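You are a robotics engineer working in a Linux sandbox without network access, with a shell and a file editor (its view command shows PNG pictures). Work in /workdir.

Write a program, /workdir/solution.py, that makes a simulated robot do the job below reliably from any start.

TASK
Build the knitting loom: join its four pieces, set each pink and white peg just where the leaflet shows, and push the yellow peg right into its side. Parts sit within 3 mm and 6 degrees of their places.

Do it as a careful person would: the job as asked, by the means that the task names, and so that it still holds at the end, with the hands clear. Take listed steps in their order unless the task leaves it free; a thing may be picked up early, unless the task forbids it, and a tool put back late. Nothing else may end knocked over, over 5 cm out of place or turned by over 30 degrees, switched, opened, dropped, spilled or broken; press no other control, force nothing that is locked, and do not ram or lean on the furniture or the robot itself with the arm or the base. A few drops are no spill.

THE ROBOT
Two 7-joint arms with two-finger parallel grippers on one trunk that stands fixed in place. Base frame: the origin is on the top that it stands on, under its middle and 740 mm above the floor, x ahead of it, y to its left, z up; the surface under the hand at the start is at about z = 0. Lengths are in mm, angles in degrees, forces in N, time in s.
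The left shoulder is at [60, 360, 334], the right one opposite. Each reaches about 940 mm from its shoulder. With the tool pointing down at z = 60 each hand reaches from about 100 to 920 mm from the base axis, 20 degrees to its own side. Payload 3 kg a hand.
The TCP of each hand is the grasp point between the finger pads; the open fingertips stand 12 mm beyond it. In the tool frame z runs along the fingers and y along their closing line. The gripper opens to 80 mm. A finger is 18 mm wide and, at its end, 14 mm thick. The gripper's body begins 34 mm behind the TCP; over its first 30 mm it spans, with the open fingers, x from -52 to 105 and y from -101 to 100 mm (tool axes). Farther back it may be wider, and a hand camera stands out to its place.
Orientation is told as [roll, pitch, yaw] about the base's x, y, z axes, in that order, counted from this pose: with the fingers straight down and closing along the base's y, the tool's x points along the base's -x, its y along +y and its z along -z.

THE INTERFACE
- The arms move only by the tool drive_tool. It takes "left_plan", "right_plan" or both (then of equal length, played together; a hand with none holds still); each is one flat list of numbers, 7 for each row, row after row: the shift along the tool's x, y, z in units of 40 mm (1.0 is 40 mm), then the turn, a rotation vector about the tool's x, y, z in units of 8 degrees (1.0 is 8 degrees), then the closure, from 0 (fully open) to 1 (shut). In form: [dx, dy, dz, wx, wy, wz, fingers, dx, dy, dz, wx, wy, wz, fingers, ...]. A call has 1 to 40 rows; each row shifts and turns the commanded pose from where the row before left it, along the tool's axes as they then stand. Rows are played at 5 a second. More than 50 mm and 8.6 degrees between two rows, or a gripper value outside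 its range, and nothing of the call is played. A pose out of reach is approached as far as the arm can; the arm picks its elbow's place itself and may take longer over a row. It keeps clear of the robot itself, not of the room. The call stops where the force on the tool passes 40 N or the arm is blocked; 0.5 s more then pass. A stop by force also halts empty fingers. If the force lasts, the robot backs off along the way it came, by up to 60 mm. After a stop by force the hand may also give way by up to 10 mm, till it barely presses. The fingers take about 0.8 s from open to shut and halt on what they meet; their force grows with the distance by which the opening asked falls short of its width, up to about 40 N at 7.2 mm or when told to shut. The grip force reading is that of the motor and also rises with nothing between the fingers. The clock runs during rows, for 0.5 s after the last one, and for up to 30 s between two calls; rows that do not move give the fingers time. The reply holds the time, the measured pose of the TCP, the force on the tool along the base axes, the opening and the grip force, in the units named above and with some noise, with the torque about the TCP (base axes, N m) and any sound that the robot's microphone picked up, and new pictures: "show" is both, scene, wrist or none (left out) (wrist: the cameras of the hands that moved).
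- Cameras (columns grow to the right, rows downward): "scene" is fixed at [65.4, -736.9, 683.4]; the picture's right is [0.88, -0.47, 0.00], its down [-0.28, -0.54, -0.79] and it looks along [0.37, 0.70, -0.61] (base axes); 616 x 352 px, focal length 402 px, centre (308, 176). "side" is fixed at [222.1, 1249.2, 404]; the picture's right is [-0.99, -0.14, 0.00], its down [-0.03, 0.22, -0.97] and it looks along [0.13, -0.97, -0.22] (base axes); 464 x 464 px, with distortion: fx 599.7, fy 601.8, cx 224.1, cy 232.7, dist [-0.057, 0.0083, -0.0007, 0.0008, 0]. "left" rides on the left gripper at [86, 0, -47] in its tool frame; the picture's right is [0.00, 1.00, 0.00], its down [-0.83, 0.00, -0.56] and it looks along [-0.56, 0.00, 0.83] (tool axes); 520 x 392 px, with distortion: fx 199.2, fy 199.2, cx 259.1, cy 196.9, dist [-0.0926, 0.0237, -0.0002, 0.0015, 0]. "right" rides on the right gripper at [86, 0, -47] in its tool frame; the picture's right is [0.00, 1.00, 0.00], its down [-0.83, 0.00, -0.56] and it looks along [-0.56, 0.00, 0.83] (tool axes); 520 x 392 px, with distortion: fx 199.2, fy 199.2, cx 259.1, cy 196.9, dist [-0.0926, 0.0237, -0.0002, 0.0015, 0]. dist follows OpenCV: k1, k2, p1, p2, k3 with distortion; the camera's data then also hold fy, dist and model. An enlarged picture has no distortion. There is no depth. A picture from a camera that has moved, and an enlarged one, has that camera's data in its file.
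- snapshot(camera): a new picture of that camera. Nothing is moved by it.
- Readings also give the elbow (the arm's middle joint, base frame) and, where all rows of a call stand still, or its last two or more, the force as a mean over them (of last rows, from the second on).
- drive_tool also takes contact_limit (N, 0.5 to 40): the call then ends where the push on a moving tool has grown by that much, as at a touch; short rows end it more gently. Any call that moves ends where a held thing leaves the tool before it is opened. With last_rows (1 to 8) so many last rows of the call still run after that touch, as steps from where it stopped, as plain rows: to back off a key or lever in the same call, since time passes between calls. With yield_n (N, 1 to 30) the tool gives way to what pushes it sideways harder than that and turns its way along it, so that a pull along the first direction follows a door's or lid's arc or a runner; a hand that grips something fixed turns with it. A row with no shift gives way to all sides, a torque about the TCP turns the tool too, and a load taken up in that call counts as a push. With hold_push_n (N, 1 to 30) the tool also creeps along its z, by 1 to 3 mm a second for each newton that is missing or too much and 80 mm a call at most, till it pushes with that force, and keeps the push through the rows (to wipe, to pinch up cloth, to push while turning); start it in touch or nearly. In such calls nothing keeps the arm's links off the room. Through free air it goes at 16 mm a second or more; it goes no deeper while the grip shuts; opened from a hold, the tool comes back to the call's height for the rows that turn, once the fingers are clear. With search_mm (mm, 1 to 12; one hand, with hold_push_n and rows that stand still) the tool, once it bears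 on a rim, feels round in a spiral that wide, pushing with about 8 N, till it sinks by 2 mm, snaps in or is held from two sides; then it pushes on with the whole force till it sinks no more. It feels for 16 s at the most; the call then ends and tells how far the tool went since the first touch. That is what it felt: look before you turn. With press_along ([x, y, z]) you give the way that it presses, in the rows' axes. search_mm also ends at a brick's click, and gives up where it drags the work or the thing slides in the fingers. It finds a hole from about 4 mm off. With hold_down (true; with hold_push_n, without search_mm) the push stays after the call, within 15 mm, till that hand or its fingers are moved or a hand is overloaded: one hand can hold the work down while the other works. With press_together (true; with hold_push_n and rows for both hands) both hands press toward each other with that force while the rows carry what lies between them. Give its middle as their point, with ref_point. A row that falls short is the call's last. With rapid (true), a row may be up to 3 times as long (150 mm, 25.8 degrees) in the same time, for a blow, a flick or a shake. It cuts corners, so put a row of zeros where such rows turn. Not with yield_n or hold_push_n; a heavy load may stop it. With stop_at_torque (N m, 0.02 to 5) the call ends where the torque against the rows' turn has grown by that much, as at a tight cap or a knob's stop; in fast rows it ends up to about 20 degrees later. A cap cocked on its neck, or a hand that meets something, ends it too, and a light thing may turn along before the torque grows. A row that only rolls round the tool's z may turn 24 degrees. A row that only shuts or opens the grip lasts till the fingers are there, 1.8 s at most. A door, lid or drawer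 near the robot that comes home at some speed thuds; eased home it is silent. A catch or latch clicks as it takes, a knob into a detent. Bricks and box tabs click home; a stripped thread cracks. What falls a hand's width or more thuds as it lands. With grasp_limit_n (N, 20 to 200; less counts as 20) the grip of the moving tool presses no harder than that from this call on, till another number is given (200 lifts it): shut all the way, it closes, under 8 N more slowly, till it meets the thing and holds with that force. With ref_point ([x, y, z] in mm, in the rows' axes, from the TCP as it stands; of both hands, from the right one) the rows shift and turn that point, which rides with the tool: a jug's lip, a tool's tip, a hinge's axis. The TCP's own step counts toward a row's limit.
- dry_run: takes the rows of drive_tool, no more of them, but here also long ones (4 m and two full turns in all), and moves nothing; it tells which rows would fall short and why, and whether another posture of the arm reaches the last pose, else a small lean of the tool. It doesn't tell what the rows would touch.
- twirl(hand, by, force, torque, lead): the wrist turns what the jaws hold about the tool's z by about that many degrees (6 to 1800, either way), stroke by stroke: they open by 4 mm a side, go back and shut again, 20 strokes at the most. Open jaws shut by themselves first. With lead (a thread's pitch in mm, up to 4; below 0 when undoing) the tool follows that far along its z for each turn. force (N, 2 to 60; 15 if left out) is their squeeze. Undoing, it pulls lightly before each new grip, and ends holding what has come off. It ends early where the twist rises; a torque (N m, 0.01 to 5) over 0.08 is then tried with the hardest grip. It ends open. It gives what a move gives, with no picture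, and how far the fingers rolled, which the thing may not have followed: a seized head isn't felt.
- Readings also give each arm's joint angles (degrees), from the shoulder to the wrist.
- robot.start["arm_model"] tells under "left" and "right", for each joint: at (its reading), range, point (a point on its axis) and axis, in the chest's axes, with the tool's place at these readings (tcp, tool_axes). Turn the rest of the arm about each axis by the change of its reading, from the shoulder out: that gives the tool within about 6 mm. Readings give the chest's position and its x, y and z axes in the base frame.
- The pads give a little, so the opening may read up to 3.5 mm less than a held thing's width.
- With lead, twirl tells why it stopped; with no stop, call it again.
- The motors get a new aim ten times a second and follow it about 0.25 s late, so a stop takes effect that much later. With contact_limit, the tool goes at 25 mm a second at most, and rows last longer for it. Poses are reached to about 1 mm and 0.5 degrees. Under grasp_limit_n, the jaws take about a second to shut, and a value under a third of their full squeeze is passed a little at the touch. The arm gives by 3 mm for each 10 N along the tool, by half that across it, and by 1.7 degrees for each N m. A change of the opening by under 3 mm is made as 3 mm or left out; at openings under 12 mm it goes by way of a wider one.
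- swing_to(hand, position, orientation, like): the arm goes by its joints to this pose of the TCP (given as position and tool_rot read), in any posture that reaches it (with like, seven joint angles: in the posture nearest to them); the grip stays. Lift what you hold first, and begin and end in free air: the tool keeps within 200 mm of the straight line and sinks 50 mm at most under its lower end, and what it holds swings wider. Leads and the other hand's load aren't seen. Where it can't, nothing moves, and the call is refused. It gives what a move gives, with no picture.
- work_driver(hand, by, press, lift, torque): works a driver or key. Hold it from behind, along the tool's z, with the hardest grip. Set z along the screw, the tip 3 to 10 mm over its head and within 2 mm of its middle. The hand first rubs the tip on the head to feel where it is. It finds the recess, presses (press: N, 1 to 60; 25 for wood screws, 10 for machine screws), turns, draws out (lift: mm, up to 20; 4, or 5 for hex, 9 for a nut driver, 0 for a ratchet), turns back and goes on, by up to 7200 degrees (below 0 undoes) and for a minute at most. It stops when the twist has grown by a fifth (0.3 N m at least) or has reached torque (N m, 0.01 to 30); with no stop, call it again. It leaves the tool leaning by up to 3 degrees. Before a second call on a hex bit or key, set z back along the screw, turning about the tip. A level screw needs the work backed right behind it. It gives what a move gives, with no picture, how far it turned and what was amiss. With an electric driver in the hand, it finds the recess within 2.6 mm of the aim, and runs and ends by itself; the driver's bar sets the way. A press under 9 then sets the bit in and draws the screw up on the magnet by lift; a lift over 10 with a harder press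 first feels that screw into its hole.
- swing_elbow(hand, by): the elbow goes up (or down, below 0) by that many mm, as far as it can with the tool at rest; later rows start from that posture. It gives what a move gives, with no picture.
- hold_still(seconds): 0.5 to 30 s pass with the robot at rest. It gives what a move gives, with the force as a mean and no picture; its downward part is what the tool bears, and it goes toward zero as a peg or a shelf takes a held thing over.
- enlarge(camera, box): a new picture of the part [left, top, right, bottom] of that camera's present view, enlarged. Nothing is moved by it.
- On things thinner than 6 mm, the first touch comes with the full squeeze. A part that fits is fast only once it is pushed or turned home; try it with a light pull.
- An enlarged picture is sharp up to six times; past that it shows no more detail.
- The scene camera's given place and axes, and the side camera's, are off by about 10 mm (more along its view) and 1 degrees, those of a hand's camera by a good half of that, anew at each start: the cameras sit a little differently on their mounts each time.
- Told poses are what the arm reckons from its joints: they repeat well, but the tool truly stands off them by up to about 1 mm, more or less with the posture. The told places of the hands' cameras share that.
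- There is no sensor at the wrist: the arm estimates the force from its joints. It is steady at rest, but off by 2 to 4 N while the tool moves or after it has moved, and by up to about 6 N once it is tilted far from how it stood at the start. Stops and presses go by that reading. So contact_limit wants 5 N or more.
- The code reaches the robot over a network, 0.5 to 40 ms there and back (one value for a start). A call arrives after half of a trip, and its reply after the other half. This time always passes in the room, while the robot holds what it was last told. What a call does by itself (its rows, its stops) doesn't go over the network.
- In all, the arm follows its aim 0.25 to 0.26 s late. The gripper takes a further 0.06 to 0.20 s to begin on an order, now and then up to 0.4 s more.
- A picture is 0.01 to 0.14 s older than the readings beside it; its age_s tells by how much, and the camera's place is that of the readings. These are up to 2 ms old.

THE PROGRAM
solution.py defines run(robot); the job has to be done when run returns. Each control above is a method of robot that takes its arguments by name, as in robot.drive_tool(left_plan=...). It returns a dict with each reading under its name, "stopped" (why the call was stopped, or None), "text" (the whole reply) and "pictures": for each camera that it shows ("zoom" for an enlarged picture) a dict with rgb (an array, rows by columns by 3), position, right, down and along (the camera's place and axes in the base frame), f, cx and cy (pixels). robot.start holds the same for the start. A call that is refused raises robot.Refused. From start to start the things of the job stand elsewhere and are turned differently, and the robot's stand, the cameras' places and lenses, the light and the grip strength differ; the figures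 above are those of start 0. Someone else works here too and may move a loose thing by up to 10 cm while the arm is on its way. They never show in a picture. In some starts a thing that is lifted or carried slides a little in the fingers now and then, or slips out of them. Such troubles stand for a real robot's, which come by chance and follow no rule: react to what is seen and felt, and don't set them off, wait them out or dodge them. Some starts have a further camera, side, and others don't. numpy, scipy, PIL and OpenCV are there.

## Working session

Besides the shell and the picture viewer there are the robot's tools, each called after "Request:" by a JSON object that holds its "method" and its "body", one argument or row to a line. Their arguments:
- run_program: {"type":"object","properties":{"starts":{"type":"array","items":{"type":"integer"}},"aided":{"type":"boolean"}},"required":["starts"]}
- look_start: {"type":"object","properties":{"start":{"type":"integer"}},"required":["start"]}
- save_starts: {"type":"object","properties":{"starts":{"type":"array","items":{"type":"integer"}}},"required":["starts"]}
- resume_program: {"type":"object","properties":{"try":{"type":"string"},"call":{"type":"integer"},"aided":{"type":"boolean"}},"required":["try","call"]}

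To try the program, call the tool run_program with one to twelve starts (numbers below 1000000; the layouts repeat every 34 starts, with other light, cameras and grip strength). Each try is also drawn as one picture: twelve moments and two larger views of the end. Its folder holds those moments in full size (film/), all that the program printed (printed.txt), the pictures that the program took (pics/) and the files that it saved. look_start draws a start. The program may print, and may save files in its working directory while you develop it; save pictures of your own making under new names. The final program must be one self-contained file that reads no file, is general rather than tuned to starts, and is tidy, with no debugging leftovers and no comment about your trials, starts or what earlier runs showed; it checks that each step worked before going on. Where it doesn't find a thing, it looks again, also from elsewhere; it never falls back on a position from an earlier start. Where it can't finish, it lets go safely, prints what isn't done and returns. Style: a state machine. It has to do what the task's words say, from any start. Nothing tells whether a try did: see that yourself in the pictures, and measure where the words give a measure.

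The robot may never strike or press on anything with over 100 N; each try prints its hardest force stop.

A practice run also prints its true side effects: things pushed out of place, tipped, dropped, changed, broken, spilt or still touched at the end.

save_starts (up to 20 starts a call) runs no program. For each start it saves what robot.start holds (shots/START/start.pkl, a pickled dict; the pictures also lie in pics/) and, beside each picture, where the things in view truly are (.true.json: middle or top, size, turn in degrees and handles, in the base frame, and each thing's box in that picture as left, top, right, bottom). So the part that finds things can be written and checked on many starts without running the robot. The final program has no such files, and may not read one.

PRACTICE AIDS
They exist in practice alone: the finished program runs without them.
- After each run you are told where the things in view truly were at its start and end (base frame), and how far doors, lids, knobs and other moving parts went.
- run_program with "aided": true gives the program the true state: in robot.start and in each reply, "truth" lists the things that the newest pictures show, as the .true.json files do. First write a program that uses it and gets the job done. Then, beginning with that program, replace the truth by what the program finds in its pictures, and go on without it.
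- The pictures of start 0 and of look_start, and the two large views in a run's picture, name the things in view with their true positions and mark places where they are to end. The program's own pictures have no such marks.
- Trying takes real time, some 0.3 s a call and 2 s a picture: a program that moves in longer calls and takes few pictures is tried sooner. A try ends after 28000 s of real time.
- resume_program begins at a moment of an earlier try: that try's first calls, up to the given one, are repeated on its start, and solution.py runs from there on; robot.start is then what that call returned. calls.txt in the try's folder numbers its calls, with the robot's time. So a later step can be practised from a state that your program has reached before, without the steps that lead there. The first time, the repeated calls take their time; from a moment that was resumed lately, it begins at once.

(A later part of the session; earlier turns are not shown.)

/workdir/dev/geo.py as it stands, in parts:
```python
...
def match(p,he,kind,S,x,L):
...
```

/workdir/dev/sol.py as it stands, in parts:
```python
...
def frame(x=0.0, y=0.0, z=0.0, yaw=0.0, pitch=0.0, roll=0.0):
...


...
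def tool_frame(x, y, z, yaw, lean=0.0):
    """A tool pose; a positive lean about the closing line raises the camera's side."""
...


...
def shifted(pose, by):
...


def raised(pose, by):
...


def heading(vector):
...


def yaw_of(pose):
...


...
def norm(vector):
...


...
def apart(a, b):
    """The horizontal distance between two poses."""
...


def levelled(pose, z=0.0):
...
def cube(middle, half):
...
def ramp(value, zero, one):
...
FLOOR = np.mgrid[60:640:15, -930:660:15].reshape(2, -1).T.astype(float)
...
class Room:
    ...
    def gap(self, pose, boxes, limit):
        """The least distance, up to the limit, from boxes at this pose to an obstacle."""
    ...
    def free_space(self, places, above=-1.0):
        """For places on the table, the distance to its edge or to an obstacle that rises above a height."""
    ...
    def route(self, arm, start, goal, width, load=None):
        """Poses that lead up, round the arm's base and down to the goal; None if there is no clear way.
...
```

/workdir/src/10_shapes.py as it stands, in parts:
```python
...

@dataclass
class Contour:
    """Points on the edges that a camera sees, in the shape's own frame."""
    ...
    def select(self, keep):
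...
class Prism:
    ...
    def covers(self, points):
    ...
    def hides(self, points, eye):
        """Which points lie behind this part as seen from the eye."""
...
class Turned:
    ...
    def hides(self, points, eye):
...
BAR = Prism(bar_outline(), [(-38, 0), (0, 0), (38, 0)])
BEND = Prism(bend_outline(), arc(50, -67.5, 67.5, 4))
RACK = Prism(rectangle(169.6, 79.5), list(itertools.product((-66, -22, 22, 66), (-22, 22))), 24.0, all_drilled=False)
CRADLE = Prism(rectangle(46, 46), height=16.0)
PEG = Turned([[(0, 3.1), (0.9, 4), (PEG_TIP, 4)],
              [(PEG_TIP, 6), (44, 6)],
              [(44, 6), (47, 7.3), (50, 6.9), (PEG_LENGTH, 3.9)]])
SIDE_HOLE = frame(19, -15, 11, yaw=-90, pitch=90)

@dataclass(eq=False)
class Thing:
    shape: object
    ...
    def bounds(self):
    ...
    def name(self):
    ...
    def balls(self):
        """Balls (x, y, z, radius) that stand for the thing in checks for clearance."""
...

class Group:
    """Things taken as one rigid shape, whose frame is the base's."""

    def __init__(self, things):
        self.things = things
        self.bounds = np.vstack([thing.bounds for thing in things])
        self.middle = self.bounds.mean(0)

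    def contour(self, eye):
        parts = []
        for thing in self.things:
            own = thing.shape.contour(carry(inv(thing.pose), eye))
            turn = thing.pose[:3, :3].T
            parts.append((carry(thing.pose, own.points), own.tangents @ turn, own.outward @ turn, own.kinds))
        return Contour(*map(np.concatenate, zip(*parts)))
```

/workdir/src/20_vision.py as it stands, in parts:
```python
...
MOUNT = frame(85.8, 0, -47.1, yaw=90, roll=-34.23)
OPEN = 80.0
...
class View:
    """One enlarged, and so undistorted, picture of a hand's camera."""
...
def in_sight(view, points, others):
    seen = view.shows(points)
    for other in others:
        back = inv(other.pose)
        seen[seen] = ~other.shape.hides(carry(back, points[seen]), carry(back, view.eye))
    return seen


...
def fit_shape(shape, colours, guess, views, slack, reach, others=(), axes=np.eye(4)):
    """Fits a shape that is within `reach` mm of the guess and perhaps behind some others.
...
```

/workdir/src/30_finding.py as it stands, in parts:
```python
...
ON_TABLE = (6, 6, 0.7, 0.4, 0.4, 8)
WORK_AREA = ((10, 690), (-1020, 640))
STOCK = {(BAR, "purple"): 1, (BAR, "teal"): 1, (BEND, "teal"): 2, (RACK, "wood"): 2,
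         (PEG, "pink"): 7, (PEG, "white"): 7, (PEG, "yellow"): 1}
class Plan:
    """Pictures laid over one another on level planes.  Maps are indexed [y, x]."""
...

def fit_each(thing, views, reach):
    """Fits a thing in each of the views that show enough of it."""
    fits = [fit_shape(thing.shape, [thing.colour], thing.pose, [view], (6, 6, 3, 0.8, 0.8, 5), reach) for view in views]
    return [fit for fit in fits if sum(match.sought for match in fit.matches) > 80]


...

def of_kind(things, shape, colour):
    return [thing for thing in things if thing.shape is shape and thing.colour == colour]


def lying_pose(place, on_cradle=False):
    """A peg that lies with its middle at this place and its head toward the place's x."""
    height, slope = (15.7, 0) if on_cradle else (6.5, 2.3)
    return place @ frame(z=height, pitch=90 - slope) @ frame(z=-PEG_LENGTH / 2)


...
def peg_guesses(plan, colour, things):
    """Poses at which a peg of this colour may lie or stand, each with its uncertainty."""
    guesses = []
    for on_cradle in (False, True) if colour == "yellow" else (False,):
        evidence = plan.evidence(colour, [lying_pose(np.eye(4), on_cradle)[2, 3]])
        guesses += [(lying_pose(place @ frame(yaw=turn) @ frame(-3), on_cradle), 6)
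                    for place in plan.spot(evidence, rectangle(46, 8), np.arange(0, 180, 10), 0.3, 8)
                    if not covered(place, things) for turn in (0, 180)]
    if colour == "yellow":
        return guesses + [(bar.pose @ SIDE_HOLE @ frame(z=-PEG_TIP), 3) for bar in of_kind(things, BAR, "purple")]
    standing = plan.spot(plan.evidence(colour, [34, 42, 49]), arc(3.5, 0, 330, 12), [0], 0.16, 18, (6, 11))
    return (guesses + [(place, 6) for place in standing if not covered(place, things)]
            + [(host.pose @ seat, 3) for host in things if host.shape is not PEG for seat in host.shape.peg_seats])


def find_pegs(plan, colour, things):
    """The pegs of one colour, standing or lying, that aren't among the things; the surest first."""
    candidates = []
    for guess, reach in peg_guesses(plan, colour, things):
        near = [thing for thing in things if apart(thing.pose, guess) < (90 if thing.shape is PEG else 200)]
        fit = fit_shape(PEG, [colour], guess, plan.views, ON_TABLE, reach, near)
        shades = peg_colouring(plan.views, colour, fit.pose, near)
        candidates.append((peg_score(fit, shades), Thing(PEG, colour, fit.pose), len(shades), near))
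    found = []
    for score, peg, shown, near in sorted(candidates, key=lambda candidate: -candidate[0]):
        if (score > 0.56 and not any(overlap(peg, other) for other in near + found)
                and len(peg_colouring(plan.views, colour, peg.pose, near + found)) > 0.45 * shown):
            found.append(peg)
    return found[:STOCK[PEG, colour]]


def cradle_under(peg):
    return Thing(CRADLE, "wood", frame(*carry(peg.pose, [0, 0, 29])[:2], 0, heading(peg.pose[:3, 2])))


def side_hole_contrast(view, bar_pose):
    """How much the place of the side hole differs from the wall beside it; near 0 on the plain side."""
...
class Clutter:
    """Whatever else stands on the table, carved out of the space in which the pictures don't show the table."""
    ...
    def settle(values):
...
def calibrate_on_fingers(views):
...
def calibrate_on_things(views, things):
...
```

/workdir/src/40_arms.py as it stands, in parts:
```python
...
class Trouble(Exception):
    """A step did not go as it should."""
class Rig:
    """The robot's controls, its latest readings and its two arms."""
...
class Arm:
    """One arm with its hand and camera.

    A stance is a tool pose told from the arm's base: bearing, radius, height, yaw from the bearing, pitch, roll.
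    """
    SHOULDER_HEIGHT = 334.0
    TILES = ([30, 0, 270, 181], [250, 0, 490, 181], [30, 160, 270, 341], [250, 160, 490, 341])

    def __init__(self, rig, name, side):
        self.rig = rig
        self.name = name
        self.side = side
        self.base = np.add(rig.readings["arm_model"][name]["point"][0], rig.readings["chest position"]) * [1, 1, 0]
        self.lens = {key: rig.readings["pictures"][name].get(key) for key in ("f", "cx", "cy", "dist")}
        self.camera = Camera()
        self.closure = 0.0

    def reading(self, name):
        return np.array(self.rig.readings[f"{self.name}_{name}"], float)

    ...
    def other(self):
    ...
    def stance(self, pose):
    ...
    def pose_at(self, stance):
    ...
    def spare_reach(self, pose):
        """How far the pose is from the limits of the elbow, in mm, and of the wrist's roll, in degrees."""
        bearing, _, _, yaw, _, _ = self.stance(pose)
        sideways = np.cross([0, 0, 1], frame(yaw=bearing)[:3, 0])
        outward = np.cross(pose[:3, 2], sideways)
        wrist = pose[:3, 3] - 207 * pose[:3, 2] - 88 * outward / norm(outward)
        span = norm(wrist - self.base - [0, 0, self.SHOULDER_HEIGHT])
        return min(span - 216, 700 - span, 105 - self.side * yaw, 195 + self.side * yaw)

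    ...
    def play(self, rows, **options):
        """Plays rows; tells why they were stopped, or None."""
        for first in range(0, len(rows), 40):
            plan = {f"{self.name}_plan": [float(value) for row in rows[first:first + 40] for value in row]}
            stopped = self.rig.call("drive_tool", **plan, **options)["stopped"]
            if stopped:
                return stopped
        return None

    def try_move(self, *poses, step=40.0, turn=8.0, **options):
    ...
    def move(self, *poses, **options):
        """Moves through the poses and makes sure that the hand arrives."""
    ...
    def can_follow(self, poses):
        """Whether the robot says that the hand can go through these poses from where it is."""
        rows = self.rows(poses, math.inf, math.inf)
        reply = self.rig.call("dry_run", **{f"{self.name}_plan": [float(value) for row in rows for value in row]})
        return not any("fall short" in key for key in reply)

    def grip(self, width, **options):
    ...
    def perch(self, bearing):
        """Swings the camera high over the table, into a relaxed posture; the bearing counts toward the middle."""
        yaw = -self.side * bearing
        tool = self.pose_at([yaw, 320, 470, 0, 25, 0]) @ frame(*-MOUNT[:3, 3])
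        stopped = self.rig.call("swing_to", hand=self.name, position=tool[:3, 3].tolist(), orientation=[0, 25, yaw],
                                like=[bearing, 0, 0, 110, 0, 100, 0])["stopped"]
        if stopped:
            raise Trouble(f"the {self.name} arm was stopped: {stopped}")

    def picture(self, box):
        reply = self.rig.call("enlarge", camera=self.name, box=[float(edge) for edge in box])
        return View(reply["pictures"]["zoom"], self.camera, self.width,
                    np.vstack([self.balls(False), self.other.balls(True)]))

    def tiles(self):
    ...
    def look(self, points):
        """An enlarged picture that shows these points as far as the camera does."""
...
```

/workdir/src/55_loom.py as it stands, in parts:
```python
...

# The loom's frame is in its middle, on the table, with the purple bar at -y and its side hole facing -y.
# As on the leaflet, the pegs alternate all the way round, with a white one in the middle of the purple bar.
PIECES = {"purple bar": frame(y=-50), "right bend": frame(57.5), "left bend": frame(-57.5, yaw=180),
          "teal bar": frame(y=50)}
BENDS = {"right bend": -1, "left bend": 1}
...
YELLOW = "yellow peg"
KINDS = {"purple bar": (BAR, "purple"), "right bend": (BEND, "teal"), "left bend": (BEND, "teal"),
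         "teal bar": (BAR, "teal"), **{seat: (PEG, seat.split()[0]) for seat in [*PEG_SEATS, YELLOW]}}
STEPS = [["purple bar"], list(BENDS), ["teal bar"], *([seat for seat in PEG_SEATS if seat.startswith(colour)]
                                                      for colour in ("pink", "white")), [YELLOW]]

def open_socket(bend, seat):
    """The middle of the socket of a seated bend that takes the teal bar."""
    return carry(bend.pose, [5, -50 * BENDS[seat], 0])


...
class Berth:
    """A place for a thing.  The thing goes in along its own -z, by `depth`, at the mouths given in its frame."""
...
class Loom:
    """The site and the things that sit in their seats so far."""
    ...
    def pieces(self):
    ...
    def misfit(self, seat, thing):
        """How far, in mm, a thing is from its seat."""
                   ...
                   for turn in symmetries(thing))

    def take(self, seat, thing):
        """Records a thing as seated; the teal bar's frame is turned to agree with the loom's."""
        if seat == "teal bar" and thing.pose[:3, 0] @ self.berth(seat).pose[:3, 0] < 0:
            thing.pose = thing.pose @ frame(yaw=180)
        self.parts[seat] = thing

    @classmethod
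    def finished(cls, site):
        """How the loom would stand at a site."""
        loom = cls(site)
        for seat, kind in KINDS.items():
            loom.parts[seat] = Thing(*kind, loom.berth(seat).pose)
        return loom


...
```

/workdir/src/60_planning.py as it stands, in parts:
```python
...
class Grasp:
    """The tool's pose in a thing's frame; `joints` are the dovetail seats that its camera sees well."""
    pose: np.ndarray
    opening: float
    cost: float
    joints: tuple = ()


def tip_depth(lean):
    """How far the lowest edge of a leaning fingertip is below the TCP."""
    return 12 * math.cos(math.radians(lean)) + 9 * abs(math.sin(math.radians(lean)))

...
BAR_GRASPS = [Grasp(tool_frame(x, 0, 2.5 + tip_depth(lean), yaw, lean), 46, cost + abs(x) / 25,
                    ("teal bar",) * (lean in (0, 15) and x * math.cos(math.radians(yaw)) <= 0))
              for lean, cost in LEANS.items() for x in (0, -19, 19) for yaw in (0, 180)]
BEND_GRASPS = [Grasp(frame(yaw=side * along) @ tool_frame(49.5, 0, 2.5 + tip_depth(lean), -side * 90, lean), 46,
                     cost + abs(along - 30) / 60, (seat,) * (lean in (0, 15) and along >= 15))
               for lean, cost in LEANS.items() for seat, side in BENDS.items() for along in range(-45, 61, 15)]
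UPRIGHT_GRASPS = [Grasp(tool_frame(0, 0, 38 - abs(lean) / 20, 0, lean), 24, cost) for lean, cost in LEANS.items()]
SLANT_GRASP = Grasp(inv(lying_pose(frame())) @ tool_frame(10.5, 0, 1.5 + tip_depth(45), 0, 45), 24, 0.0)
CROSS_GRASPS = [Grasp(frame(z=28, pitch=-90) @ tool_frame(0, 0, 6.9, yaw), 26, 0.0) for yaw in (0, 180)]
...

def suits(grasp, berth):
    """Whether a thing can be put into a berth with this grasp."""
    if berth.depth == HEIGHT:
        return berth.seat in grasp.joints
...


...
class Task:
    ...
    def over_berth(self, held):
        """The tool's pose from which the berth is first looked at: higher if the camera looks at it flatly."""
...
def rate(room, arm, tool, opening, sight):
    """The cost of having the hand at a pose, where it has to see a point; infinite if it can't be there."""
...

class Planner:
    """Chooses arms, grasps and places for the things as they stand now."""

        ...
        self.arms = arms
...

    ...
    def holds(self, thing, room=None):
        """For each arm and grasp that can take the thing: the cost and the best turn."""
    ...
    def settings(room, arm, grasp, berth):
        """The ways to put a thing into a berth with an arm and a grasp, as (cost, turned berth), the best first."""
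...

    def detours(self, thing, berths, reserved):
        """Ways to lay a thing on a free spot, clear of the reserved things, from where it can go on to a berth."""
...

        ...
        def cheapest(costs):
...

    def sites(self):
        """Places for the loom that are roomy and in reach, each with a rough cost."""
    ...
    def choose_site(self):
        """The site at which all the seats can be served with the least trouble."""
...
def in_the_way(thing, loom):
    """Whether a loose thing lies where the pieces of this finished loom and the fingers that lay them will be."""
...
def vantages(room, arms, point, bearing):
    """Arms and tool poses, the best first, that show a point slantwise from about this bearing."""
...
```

```bash
cd /workdir && python3 - <<'E'
import re
def sub(f,a,b,c=1):
    s=open(f).read(); assert s.count(a)>=1,(f,a); open(f,'w').write(s.replace(a,b) if c==0 else s.replace(a,b,c))
sub('src/10_shapes.py','''class Group:
    """Things taken as one rigid shape, whose frame is the base's."""

    def __init__(self, things):
        self.things = things
        self.bounds = np.vstack([thing.bounds for thing in things])
        self.middle = self.bounds.mean(0)

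    def contour(self, eye):
        parts = []
        for thing in self.things:
            own = thing.shape.contour(carry(inv(thing.pose), eye))
''','''def hidden(points, eye, things):
    """Which points lie behind one of the things."""
    behind = np.zeros(len(points), bool)
    for thing in things:
        back = inv(thing.pose)
        behind[~behind] = thing.shape.hides(carry(back, points[~behind]), carry(back, eye))
    return behind


class Group:
    """Things taken as one rigid shape, whose frame is the base's."""

    def __init__(self, things):
        self.things = things
        self.bounds = np.vstack([thing.bounds for thing in things])
        self.middle = self.bounds.mean(0)

    def contour(self, eye):
        parts = []
        for thing in self.things:
            own = thing.shape.contour(carry(inv(thing.pose), eye))
            others = [other for other in self.things if other is not thing]
            own = own.select(~hidden(carry(thing.pose, own.points), eye, others))
''')
sub('src/20_vision.py','''    for other in others:
        back = inv(other.pose)
        seen[seen] = ~other.shape.hides(carry(back, points[seen]), carry(back, view.eye))
    return seen''','''    seen[seen] = ~hidden(points[seen], view.eye, others)
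    return seen''')
s=open('src/30_finding.py').read()
a=s.index('def fit_each'); b=s.index('def of_kind')
s=s[:a]+'''def fit_each(thing, views, reach, others=()):
    """Fits a thing in each of the views that show enough of it."""
    fits = [fit_shape(thing.shape, [thing.colour], thing.pose, [view], (6, 6, 3, 0.8, 0.8, 5), reach, others)
            for view in views]
    return [fit for fit in fits if sum(match.sought for match in fit.matches) > 80]


def confirm_flat(guess, views, others=()):
    """The piece or rack that lies near a guessed one, and how well it fits."""
    fit = fit_shape(guess.shape, [guess.colour], guess.pose, views, ON_TABLE, 14, others)
    thing = replace(guess, pose=levelled(fit.pose))
    return thing, np.mean([fit.quality for fit in fit_each(thing, views, 14, others)] or [0])


def find_flats(plan, former=()):
    """The pieces and the racks.  The places of former things are tried besides those that the colours suggest."""
    candidates = [confirm_flat(thing, plan.views, neighbours(thing, former))
                  for thing in former if thing.shape in (BAR, BEND, RACK)]
    for (shape, colour), count in STOCK.items():
        if shape is not PEG:
            yaws = np.arange(0, 360 if shape is BEND else 180, 7.5)
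            evidence = plan.evidence(colour, [shape.height * 0.7])
            candidates += [confirm_flat(Thing(shape, colour, place @ frame(*-shape.middle[:2])), plan.views)
                           for place in plan.spot(evidence, shape.outline - shape.middle[:2], yaws, 0.4, count + 3)]
    found = []
    for thing, quality in sorted(candidates, key=lambda candidate: -candidate[1]):
        face = carry(thing.pose, np.c_[thing.shape.face, np.zeros(len(thing.shape.face))])
        if (quality > 0.55 and len(of_kind(found, thing.shape, thing.colour)) < STOCK[thing.shape, thing.colour]
                and all(other.shape.covers(carry(inv(other.pose), face)).mean() < 0.2 for other in found)):
            found.append(thing)
    return found


def neighbours(thing, things):
    """The things that are near enough to hide a part of a thing."""
    span = np.ptp(thing.shape.box[:2], axis=1).max() / 2
    return [other for other in things if other is not thing
            and norm(other.place[:2] - thing.place[:2]) < span + (80 if other.shape is PEG else 140)]


'''+s[b:]
s=s.replace('''        near = [thing for thing in things if apart(thing.pose, guess) < (90 if thing.shape is PEG else 200)]
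''','''        near = neighbours(Thing(PEG, colour, guess), things)
''')
open('src/30_finding.py','w').write(s)

sub('src/40_arms.py','''        self.closure = 0.0
''','''        self.closure = 0.0
        self.drift = np.eye(4)
        self.parked = False
''')
sub('src/40_arms.py','''    A stance is a tool pose told from the arm's base: bearing, radius, height, yaw from the bearing, pitch, roll.
''','''    A stance is a tool pose told from the arm's base: bearing, radius, height, yaw from the bearing, pitch, roll.
    The drift takes a pose as the latest picture has it to the same pose as the arm's readings have it.
''')
sub('src/40_arms.py','''        sideways = np.cross([0, 0, 1], frame(yaw=bearing)[:3, 0])
        outward = np.cross(pose[:3, 2], sideways)
        wrist = pose[:3, 3] - 207 * pose[:3, 2] - 88 * outward / norm(outward)
        span = norm(wrist - self.base - [0, 0, self.SHOULDER_HEIGHT])
''','''        seen = frame(yaw=-bearing) @ shifted(pose, -self.base - [0, 0, self.SHOULDER_HEIGHT])
        outward = np.array([-seen[2, 2], 0, seen[0, 2]])
        span = norm(seen[:3, 3] - 207 * seen[:3, 2] - 88 * outward / norm(outward))
''')
sub('src/40_arms.py','''        for first in range(0, len(rows), 40):
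''','''        self.parked = False
        for first in range(0, len(rows), 40):
''')
sub('src/40_arms.py','''        return View(reply["pictures"]["zoom"], self.camera, self.width,
                    np.vstack([self.balls(False), self.other.balls(True)]))
''','''        view = View(reply["pictures"]["zoom"], self.camera, self.width,
                    np.vstack([self.balls(False), self.other.balls(True)]))
        self.drift = self.pose @ inv(view.tool)
        return view
''')
sub('src/40_arms.py','''            raise Trouble(f"the {self.name} arm was stopped: {stopped}")
''','''            raise Trouble(f"the {self.name} arm was stopped: {stopped}")
        self.parked = bearing == self.PARKING
''')
sub('src/40_arms.py','''    SHOULDER_HEIGHT = 334.0
''','''    SHOULDER_HEIGHT = 334.0
    PARKING = -45
''')
sub('src/40_arms.py','''        rows = self.rows(poses, math.inf, math.inf)
        reply''','''        poses = [pose for pose in poses if pose is not None]
        rows = self.rows([poses[k] for k in np.unique(np.linspace(0, len(poses) - 1, 40).round().astype(int))],
                         math.inf, math.inf)
        if np.linalg.norm(np.array(rows)[:, 3:6], axis=1).sum() * 8 > 715:
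            return False
        reply''')

s=open('src/60_planning.py').read()
a=s.index('SLANT_GRASP ='); b=s.index('def suits')
s=s[:a]+'''LYING_GRASPS = [Grasp(inv(lying_pose(frame())) @ tool_frame(x, 0, 1.5 + tip_depth(lean), yaw, lean), 22, cost)
                for lean, cost in {0: 0.0, 15: 0.3, -15: 0.6, 30: 0.6, 45: 1.0}.items()
                for x in (2, 10.5) for yaw in (0, 180)]
CRADLE_GRASPS = [Grasp(frame(z=28, pitch=-90) @ tool_frame(0, 0, 6.9, yaw), 26, 0.0) for yaw in (0, 180)]


def grasps_for(thing):
    if thing.shape is not PEG:
        return BAR_GRASPS if thing.shape is BAR else BEND_GRASPS
    if thing.upright:
        return UPRIGHT_GRASPS
    return CRADLE_GRASPS if thing.colour == "yellow" else LYING_GRASPS


'''+s[b:]
a=s.index('    def detours'); b=s.index('    def sites')
s=s[:a]+'''    def detours(self, thing, berths, model):
        """Ways to lay a thing on a free spot, clear of the finished loom, from where it can go on to a berth."""
        room = self.room([thing], model.pieces)
        first = {hold: cost for hold, (cost, _) in self.holds(thing).items()}
        later = self.room([thing] + [other for other in self.things if {thing.shape, other.shape} <= {BAR, BEND}])
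        second = {}
        for arm, grasp, berth in itertools.product(self.arms, grasps_for(thing), berths):
            for cost, _ in self.settings(later, arm, grasp, berth)[:1]:
                second[arm, grasp] = min(grasp.cost + cost, second.get((arm, grasp), math.inf))
        if not first or not second:
            return []
        space = np.minimum(room.free_space(FLOOR), room.free_space(FLOOR, 40) - 30)
        strain = np.max([np.min([np.abs(np.linalg.norm(FLOOR - arm.base[:2], axis=1) - 500)
                                 for arm in {arm for arm, _ in holds}], axis=0) for holds in (first, second)], axis=0)
        needed = 40 if thing.shape is PEG else 55
        costs = (3 * ramp(space, needed + 60, needed) + 3 * ramp(strain, 120, 300)
                 + np.linalg.norm(FLOOR - thing.place[:2], axis=1) / 600)
        costs[(space < needed) | (strain > 290)] = math.inf
        tasks = []
        while costs.min() < math.inf and len(tasks) < 12:
            spot, cost = FLOOR[costs.argmin()], costs.min()
            costs[np.linalg.norm(FLOOR - spot, axis=1) < 50] = math.inf
            for yaw in range(0, 360, 30):
                pose = resting_pose(thing, frame(*spot, 0, yaw))
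                if room.gap(pose, [thing.shape.box], 15) >= 15 and not in_the_way(replace(thing, pose=pose), model):
                    onward = cheapest(second, room, pose)[0]
                    there, hold = cheapest(first, room, pose)
                    if there + onward < math.inf:
                        tasks.append(Task(thing, self.holds(thing)[hold][1], Berth("", [], pose), *hold,
                                          cost + there + onward))
        return sorted(tasks, key=lambda task: task.cost)

'''+s[b:]
s=s.replace('''        first = {hold: cost for hold, (cost, _) in self.holds(thing).items()}
''','''        holds = self.holds(thing)
        first = {hold: cost for hold, (cost, _) in holds.items()}
''').replace('''Task(thing, self.holds(thing)[hold][1], Berth("", [], pose), *hold,
                                          cost + there + onward))''','''Task(thing, holds[hold][1], Berth("", [], pose), *hold, cost + there + onward))''').replace('''for arm in {arm for arm, _ in holds}], axis=0) for holds in (first, second)], axis=0)''','''for arm in {arm for arm, _ in leg}], axis=0) for leg in (first, second)], axis=0)''')
s=s.replace('''class Planner:''','''def cheapest(costs, room, pose):
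    """Of some arms and grasps, each with a cost, the best for a thing at this pose: the whole cost and the pair."""
    best = math.inf, None
    for (arm, grasp), own in sorted(costs.items(), key=lambda item: item[1]):
        if own < best[0] - 0.7:
            total = own + rate(room, arm, pose @ grasp.pose, grasp.opening, raised(pose, 22)[:3, 3])
            best = (total, (arm, grasp)) if total < best[0] else best
    return best


def resting_pose(thing, place):
    """The pose of a thing that rests on the table, the same way up as now, with its middle at a place."""
    if thing.shape is PEG:
        return place if thing.upright else lying_pose(place)
    return place @ frame(*-thing.shape.middle[:2])


class Planner:''')
open('src/60_planning.py','w').write(s)
sub('src/55_loom.py','''    @classmethod
    def finished''','''    def settle(self):
        """Lets the site and the seated pegs follow the pieces."""
        if self.parts:
            self.site = levelled(self.parts["purple bar"].pose) @ inv(PIECES["purple bar"])
        for seat in set(self.parts) - set(PIECES):
            self.parts[seat].pose = self.berth(seat).pose

    @classmethod
    def recognised(cls, things, purple):
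        """The loom formed by a purple bar and whatever else sits at or near its seat."""
        loom = cls()
        loom.parts["purple bar"] = purple
        for seat in list(KINDS)[1:]:
            for thing in of_kind(things, *KINDS[seat]) if loom.berth(seat) else []:
                if seat not in loom.parts and loom.misfit(seat, thing) < NEARLY_SEATED:
                    loom.take(seat, thing)
        loom.settle()
        return loom

    @classmethod
    def finished''')
sub('src/55_loom.py','''

def open_socket''','''SEATED = 2.5
NEARLY_SEATED = 9.0


def open_socket''')
E
cat > src/70_job.py <<'E'
# ---------------------------------------------------------------- the job

class State(Enum):
    SURVEY = auto()
    CHOOSE = auto()
    FIND_SIDE_HOLE = auto()
    PLAN_SITE = auto()
    FETCH = auto()
    CARRY = auto()
    LAY = auto()
    ENTER = auto()
    SEAT = auto()
    RELEASE = auto()
    CHECK = auto()
    INSPECT = auto()
    RECOVER = auto()
    PARK = auto()
    END = auto()


SURVEY_BEARINGS = {"right": (-80, -45, -10, 25, 60), "left": (-45, -10, 25, 60)}
MOST_TROUBLES = 12
MOST_TASKS = 60
TOUCH = 8.0
HOVER = 2.5
BITE = 5.0
SEARCH = ((0, 0), (0, 0), (0.9, 0), (-0.9, 0), (0, 0.9), (0, -0.9), (1.8, 0), (-1.8, 0))
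IN_HAND = (1.5, 0.7, 0.7, 0.7, 1.5, 0.7)
SLIPPED = (5, 1, 5, 1.5, 10, 1.5)


class Job:
    """The state machine.  Each state has a method of its name, which returns the next state or raises Trouble."""

    def __init__(self, robot):
        self.rig = Rig(robot)
        self.things = []
        self.clutter = None
        self.loom = Loom()
        self.side_hole_sought = False
        self.task = None
        self.gripped = None
        self.held = None
        self.surveys = 0
        self.tasks_begun = 0
        self.troubles = 0
        self.failures = Counter()

    def run(self):
        state = State.SURVEY
        while state is not State.END:
            try:
                state = getattr(self, state.name.lower())()
            except Trouble as trouble:
                print(f"{state.name}: {trouble}")
                self.troubles += 1
                state = State.RECOVER if self.troubles < MOST_TROUBLES + 4 else State.END
        missing = [seat for seat in KINDS if seat not in self.loom.parts]
        print("Not done: " + ", ".join(missing) if missing else "The loom is built.")

    # -------- finding out

    def survey(self):
        """Maps the table with both cameras and works out how far the loom has got."""
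        views = self.sweep((0, 12, -12)[self.surveys % 3])
        plan = Plan(views, WORK_AREA)
        if self.clutter is None:
            calibrate_on_fingers(views)
            calibrate_on_things(views, find_flats(plan))
        things = find_flats(plan, self.things)
        for colour in ("pink", "white", "yellow"):
            things += find_pegs(plan, colour, things)
        things += ([cradle_under(peg) for peg in of_kind(things, PEG, "yellow") if on_cradle(peg, things)]
                   or of_kind(self.things, CRADLE, "wood"))
        self.recognise(things)
        self.things, self.clutter = things, Clutter(views, things)
        self.surveys += 1
        unseen = [kind for kind, count in STOCK.items() if len(of_kind(things, *kind)) < count]
        return State.SURVEY if unseen and self.surveys % 3 else State.CHOOSE

    def sweep(self, shift):
        """Pictures of the whole table, taken at bearings that are shifted by so much."""
        self.clear_away(*self.rig.arms)
        views = []
        for arm in self.rig.arms:
            arm.grip(OPEN)
            for bearing in SURVEY_BEARINGS[arm.name]:
                arm.perch(bearing + shift)
                views += arm.tiles()
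            arm.perch(arm.PARKING)
        return views

    def recognise(self, things):
        """Carries what is known about the purple bar and the loom over to newly found things."""
        before, now = (of_kind(found, BAR, "purple") for found in (self.things, things))
        if before and now and before[0].pose[:3, 0] @ now[0].pose[:3, 0] < 0:
            now[0].pose = now[0].pose @ frame(yaw=180)
        stayed = before and now and np.abs(before[0].bounds - now[0].bounds).max() < 20
        loom = Loom.recognised(things, now[0]) if now else Loom()
        self.loom = loom if len(loom.parts) > 1 or (stayed and self.loom.parts) else Loom()
        self.side_hole_sought &= bool(stayed or self.loom.parts)

    def find_side_hole(self):
        """Looks at a long side of the purple bar, and turns the bar's frame if the hole is on the other."""
        bar = self.loose_or_seated(BAR, "purple")
        room = self.planner.room()
        choices = []
        for turn in (frame(), frame(yaw=180)):
            hole = bar.pose @ turn @ SIDE_HOLE
            choices += [(cost + 60 * arm.parked, arm, tool, turn)
                        for cost, arm, tool in vantages(room, self.rig.arms, hole[:3, 3], heading(hole[:3, 2]))[:4]]
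        for _, arm, tool, turn in sorted(choices, key=lambda choice: choice[0]):
            if self.can_travel(arm, tool):
                self.travel(arm, tool)
                view = arm.look(bar.bounds)
                self.refit(bar, view, 6)
                if side_hole_contrast(view, bar.pose @ turn) < 0.08:
                    turn = turn @ frame(yaw=180)
                bar.pose = bar.pose @ turn
                if turn[0, 0] < 0:
                    self.loom = Loom()
                break
        self.side_hole_sought = True
        return State.CHOOSE

    # -------- deciding

    @property
    def planner(self):
        return Planner(self.rig.arms, self.clutter, self.things)

    def loose_or_seated(self, shape, colour):
        found = of_kind(self.things, shape, colour)
        if not found:
            raise Trouble(f"no {Thing(shape, colour, frame()).name} is to be seen")
        return found[0]

    def plan_site(self):
        self.loom.site = self.planner.choose_site()
        if self.loom.site is None:
            raise Trouble("there is no room for the loom")
        return State.CHOOSE

    def choose(self):
        """Picks the next task in the leaflet's order."""
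        self.task = None
        open_seats = [[seat for seat in step if seat not in self.loom.parts] for step in STEPS]
        seats = next((seats for seats in open_seats if seats), None)
        if seats is None:
            return State.INSPECT
        if self.tasks_begun >= MOST_TASKS:
            return State.PARK
        if not self.side_hole_sought:
            return State.FIND_SIDE_HOLE
        if self.loom.site is None:
            return State.PLAN_SITE
        self.task = next(filter(self.can_do, sorted(self.options(seats), key=self.reluctance)[:30]), None)
        if self.task is None:
            raise Trouble(f"found no way to set the {seats[0]}")
        self.tasks_begun += 1
        return State.FETCH

    def options(self, seats):
        """Tasks that clear the site, or else that bring a thing to one of these seats or nearer to it."""
        planner, model = self.planner, Loom.finished(self.loom.site)
        loose = [thing for thing in self.things
                 if thing.shape in (BAR, BEND, PEG) and thing not in self.loom.parts.values()]
        due = of_kind(loose, *KINDS[seats[0]])
        blockers = [thing for thing in loose if seats[0] in PIECES and due != [thing] and in_the_way(thing, model)]
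        tasks = []
        for thing in blockers:
            berths = [model.berth(seat) for seat, kind in KINDS.items()
                      if kind == (thing.shape, thing.colour) and seat not in self.loom.parts]
            tasks += planner.detours(thing, berths, model)
        berths = [self.loom.berth(seat) for seat in seats]
        for thing in [] if blockers else due:
            direct = planner.tasks(thing, berths)
            tasks += direct
            if min(map(self.reluctance, direct), default=math.inf) > 7:
                tasks += planner.detours(thing, berths, model)
        return tasks

    def reluctance(self, task):
        """A task's cost, with what speaks for or against doing it now; pegs off the racks come first."""
        thing = task.thing
        urgency = 0 if thing.shape is not PEG or thing.pose[2, 3] > 8 else 1 if thing.upright else 6
        return (task.cost - urgency + 3 * (not task.berth.seat) + 0.5 * task.arm.parked
                + 2.5 * self.failures[task.arm, task.grasp, task.berth.seat])

    def can_do(self, task):
        """Whether there is a clear way to the thing and on to its berth, and the arm can follow it."""
        arm, held = task.arm, inv(task.grasp.pose)
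        there = self.planner.room().route(arm, arm.pose, task.over_pick, task.grasp.opening)
        onward = there and self.planner.room([task.thing]).route(arm, task.pick, task.over_berth(held),
                                                                 task.grasp.opening, (task.thing.shape, held))
        if not onward:
            return False
        self.clear_away(arm.other)
        if arm.can_follow([*there, task.pick, *onward, task.berth.pose @ task.grasp.pose]):
            return True
        if arm.parked:
            return False
        self.clear_away(arm)
        return self.can_do(task)

    # -------- moving a thing

    def fetch(self):
        """Goes to the thing, finds it anew from above and from close by, and grips it."""
        task, arm = self.task, self.task.arm
        arm.grip(task.grasp.opening)
        self.travel(arm, task.over_pick)
        self.refit(task.thing, arm.look(task.thing.bounds), 6)
        arm.move(arm.drift @ raised(task.pick, 45))
        arm.move(arm.drift @ task.pick, step=10, contact_limit=TOUCH + 2)
        self.refit(task.thing, arm.look(task.thing.bounds), 3)
        if apart(arm.pose, arm.drift @ task.pick) > 0.7:
            arm.move(arm.drift @ task.pick, step=3)
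        arm.grip(0)
        self.held = inv(arm.pose) @ arm.drift @ task.thing.pose @ task.turn
        self.held = self.gripped = shifted(self.held, [0, -(self.held @ task.grasp.pose)[1, 3], 0])
        self.check_grip()
        engaged = task.berth.depth and self.loom.misfit(task.berth.seat, task.thing) < NEARLY_SEATED
        return State.SEAT if engaged else State.CARRY

    def carry(self):
        task, arm = self.task, self.task.arm
        self.travel(arm, task.over_berth(self.held), task.thing)
        self.check_grip()
        view = arm.look(np.vstack([carry(arm.pose @ self.held, task.thing.shape.bounds)]
                                  + [host.bounds for host in task.berth.hosts]))
        self.locate_load(view, slipped=True)
        if not task.berth.hosts:
            return State.LAY
        self.locate(self.loom.pieces, view, 8)
        for host in task.berth.hosts:
            self.locate([host], view, 2)
        return State.ENTER

    def lay(self):
        """Lowers the thing onto the table until it is there or is felt to touch."""
        task, arm = self.task, self.task.arm
        arm.move(self.tool_for(raised(task.berth.pose, 6)), step=10, contact_limit=TOUCH)
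        arm.try_move(self.tool_for(raised(task.berth.pose, -0.3)), step=1.5, contact_limit=TOUCH)
        return State.RELEASE

    def enter(self):
        """Lines the thing up with its berth and feels it in by a few mm; after a miss it tries beside the place."""
        arm, berth = self.task.arm, self.task.berth
        arm.move(self.tool_for(berth.pose @ frame(z=berth.depth + 9)), step=10, contact_limit=TOUCH)
        for offset in SEARCH:
            height = self.line_up(frame(*offset, berth.depth + HOVER))
            self.push(height - berth.depth + BITE)
            height = self.measure()[2, 3]
            if height < berth.depth - BITE + 1.8:
                return State.SEAT
            arm.move(shifted(arm.pose, (berth.depth + HOVER + 1 - height) * berth.pose[:3, 2]), step=3)
            self.locate_load(self.close_look(), slipped=True)
        raise Trouble(f"the {self.task.thing.name} did not go in")

    def seat(self):
        """Pushes the thing home; a bend is first turned about its joint, so that its open end will take the bar."""
        task, arm = self.task, self.task.arm
        for _ in range(4):
            error = self.measure()
            if task.berth.seat not in BENDS or abs(yaw_of(error)) < 0.2:
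                break
            joint = task.thing.pose @ frame(*task.berth.mouths[0])
            arm.move(self.tool_for(joint @ frame(yaw=-yaw_of(error)) @ inv(joint) @ task.thing.pose))
        for _ in range(3):
            self.push(error[2, 3] + (2.5 if task.berth.seat == YELLOW else 0.5))
            error = self.measure()
            if error[2, 3] < 1.5:
                return State.RELEASE
        raise Trouble(f"the {task.thing.name} did not go home")

    def release(self):
        task, arm = self.task, self.task.arm
        task.thing.pose = inv(arm.drift) @ arm.pose @ self.held
        arm.grip(task.grasp.opening)
        self.held = None
        arm.move(raised(arm.pose, 72), step=20)
        return State.CHECK

    def check(self):
        """Looks whether the thing is where it should be; one that is nearly seated is gripped and pushed again."""
        task, berth = self.task, self.task.berth
        view = task.arm.look(np.vstack([task.thing.bounds] + [host.bounds for host in berth.hosts]))
        if berth.hosts:
            self.locate(self.loom.pieces, view, 5)
            self.locate(berth.hosts, view, 2)
        else:
            task.thing.pose = berth.pose
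        self.refit(task.thing, view, 6, berth)
        if berth.hosts and self.loom.misfit(berth.seat, task.thing) > SEATED:
            raise Trouble(f"the {task.thing.name} is not in its seat")
        if berth.seat:
            self.loom.take(berth.seat, task.thing)
            self.loom.settle()
        self.side_hole_sought &= berth.seat != "purple bar"
        return State.CHOOSE

    # -------- ending

    def inspect(self):
        return State.PARK

    def recover(self):
        """Puts down what a hand still holds, and starts afresh from new pictures."""
        task, self.task = self.task, None
        if task:
            self.failures[task.arm, task.grasp, task.berth.seat] += 1
            self.put_back(task)
        return State.SURVEY if self.troubles < MOST_TROUBLES else State.PARK

    def put_back(self, task):
        arm = task.arm
        if self.held is not None and arm.width > 5:
            if task.berth.depth and apart(task.thing.pose, task.berth.pose) < 30:
                arm.try_move(shifted(arm.pose, 25 * task.berth.pose[:3, 2]), step=5)
            goal = task.origin @ inv(self.held)
            way = self.planner.room([task.thing]).route(arm, arm.pose, raised(goal, 30), arm.width,
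                                                        (task.thing.shape, self.held))
            if not way or arm.try_move(*way):
                goal = raised(arm.pose, -carry(arm.pose @ self.held, task.thing.shape.bounds)[:, 2].min())
            arm.try_move(goal, step=4, contact_limit=TOUCH)
        self.held = None
        arm.grip(task.grasp.opening)
        arm.try_move(raised(arm.pose, 72), step=20)

    def park(self):
        self.clear_away(*self.rig.arms)
        return State.END

    # -------- what the states share: moving

    def travel(self, arm, goal, load=None):
        self.clear_away(arm.other)
        way = self.planner.room([load] if load else []).route(arm, arm.pose, goal, arm.width,
                                                              load and (load.shape, self.held))
        if not way:
            raise Trouble(f"the {arm.name} hand has no clear way")
        arm.move(*way)

    def can_travel(self, arm, goal):
        self.clear_away(arm.other)
        way = self.planner.room().route(arm, arm.pose, goal, arm.width)
        return bool(way) and arm.can_follow(way)

    def clear_away(self, *arms):
        """Takes arms up, in from the wall and out to their own sides."""
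        arms = [arm for arm in arms if not arm.parked]
        for arm in arms:
            bearing, _, z, *turns = arm.stance(arm.pose)
            high = arm.pose_at([bearing, 400, 380, *turns])
            way = self.clutter and self.planner.room().route(arm, arm.pose, high, arm.width)
            arm.try_move(*(way or [raised(arm.pose, max(0, 380 - z)), high]))
        for arm in arms[::-1]:
            arm.perch(arm.PARKING)

    def tool_for(self, pose):
        """The tool's pose that brings the held thing to this pose."""
        return self.task.arm.drift @ pose @ inv(self.held)

    def push(self, distance):
        """Moves the held thing along its berth, gently, and stops at a touch."""
        arm = self.task.arm
        arm.try_move(shifted(arm.pose, -distance * self.task.berth.pose[:3, 2]), step=1.5, contact_limit=TOUCH)
        self.check_grip()

    def line_up(self, target):
        """Steers the held thing to a pose in its berth's frame; gives the height that it has then."""
        berth = self.task.berth
        for tries_left in range(4, -1, -1):
            pose = self.measure()
            miss = carry(pose, berth.mouths) - carry(target, berth.mouths)
            near = np.abs(miss[:, :2]).max() < (0.5 if self.task.thing.shape is PEG else 0.3)
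            if not tries_left or (near and np.abs(miss[:, 2]).max() < 1.2):
                return pose[2, 3]
            self.task.arm.move(self.tool_for(berth.pose @ target), step=3)

    def check_grip(self):
        least, most = (8, 15) if self.task.thing.shape is PEG else (26, 35)
        if not least < self.task.arm.width < most:
            raise Trouble(f"the {self.task.thing.name} is not in the grip")

    # -------- what the states share: seeing

    def refit(self, thing, view, reach, berth=None):
        """Finds a thing that is not held where it should be, give or take `reach`."""
        seated = thing.shape is PEG and berth and berth.hosts
        slack, axes = ((1, 1, 4, 1, 1, 0.1), berth.pose) if seated else (ON_TABLE, np.eye(4))
        guess = berth.pose if seated else thing.pose if thing.shape is PEG else levelled(thing.pose)
        others = [other for other in neighbours(thing, self.things) if other.shape is not CRADLE]
        fit = fit_shape(thing.shape, [thing.colour], guess, [view], slack, reach, others, axes)
        if fit.quality < 0.55:
            raise Trouble(f"the {thing.name} is not where it was")
        thing.pose = fit.pose if thing.shape is PEG else levelled(fit.pose)

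    def locate(self, pieces, view, reach):
        """Finds some of the loom's pieces, as one body."""
        group = Group([replace(piece, pose=levelled(piece.pose)) for piece in pieces])
        others = [thing for thing in self.things if thing not in pieces
                  and any(neighbours(piece, [thing]) for piece in pieces)]
        slack = (reach, reach, 0.7, 0.4, 0.4, reach / 2)
        fit = fit_shape(group, {piece.colour for piece in pieces}, np.eye(4), [view], slack, reach, others)
        if fit.quality < 0.4:
            raise Trouble("the loom is not where it was")
        for piece, level in zip(pieces, group.things):
            piece.pose = fit.pose @ level.pose
        self.loom.settle()

    def locate_load(self, view, slipped=False):
        """Finds the held thing in the fingers.  Its pose at gripping stays the guess unless it has clearly slipped."""
        thing = self.task.thing
        slack, reach = (SLIPPED, 7) if slipped else (IN_HAND, 2)
        fit = fit_shape(thing.shape, [thing.colour], view.tool @ self.gripped, [view], slack, reach,
                        neighbours(replace(thing, pose=view.tool @ self.held), self.loom.parts.values()), view.tool)
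        if fit.quality < 0.45:
            if slipped:
                raise Trouble(f"the {thing.name} is not seen in the hand")
            return self.locate_load(view, slipped=True)
        thing.pose, self.held = fit.pose, inv(view.tool) @ fit.pose
        if np.abs(carry(self.held, thing.shape.bounds) - carry(self.gripped, thing.shape.bounds)).max() > 2.5:
            self.gripped = self.held

    def close_look(self):
        task, arm = self.task, self.task.arm
        eye = carry(arm.pose, MOUNT[:3, 3])
        mouth = min(carry(raised(task.berth.pose, 0) @ frame(z=task.berth.depth), task.berth.mouths),
                    key=lambda mouth: norm(mouth - eye))
        load = carry(arm.pose @ self.held, PEG.bounds) if task.thing.shape is PEG else cube(mouth + [0, 0, 12], 12)
        return arm.look(np.vstack([cube(mouth, 24), load]))

    def measure(self):
        """Takes a close picture and gives the held thing's pose in its berth's frame."""
        view = self.close_look()
        self.locate_load(view)
        self.locate(self.task.berth.hosts, view, 2.5)
        return inv(self.task.berth.pose) @ self.task.thing.pose


def run(robot):
    Job(robot).run()
E
python3 - <<'E'
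def sub(f,a,b):
    s=open(f).read(); assert s.count(a)==1,(f,a); open(f,'w').write(s.replace(a,b))
sub('/workdir/src/30_finding.py','''def cradle_under(peg):''','''def on_cradle(peg, things):
    """Whether the yellow peg is neither on the table nor in the purple bar."""
    return peg.place[2] > 13.5


def cradle_under(peg):''')
sub('/workdir/src/30_finding.py','def on_cradle(peg, things):','def on_cradle(peg):')
sub('/workdir/src/70_job.py','on_cradle(peg, things)','on_cradle(peg)')
s=open('/workdir/src/30_finding.py').read()
s=s.replace('def lying_pose(place, on_cradle=False)','def lying_pose(place, cradled=False)').replace('(15.7, 0) if on_cradle','(15.7, 0) if cradled').replace('for on_cradle in','for cradled in').replace('np.eye(4), on_cradle)','np.eye(4), cradled)').replace('frame(-3), on_cradle)','frame(-3), cradled)')
open('/workdir/src/30_finding.py','w').write(s)
sub('/workdir/src/60_planning.py','''    cost: float

    @property
    def pick''','''    cost: float

    def __post_init__(self):
        self.origin = self.thing.pose @ self.turn

    @property
    def pick''')
sub('/workdir/src/60_planning.py','''@dataclass
class Task''','''@dataclass(eq=False)
class Task''')
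E
bash dev/build.sh && python3 -c "import sys; sys.path.insert(0,'dev'); import sol"
```

```text
(no output)
```

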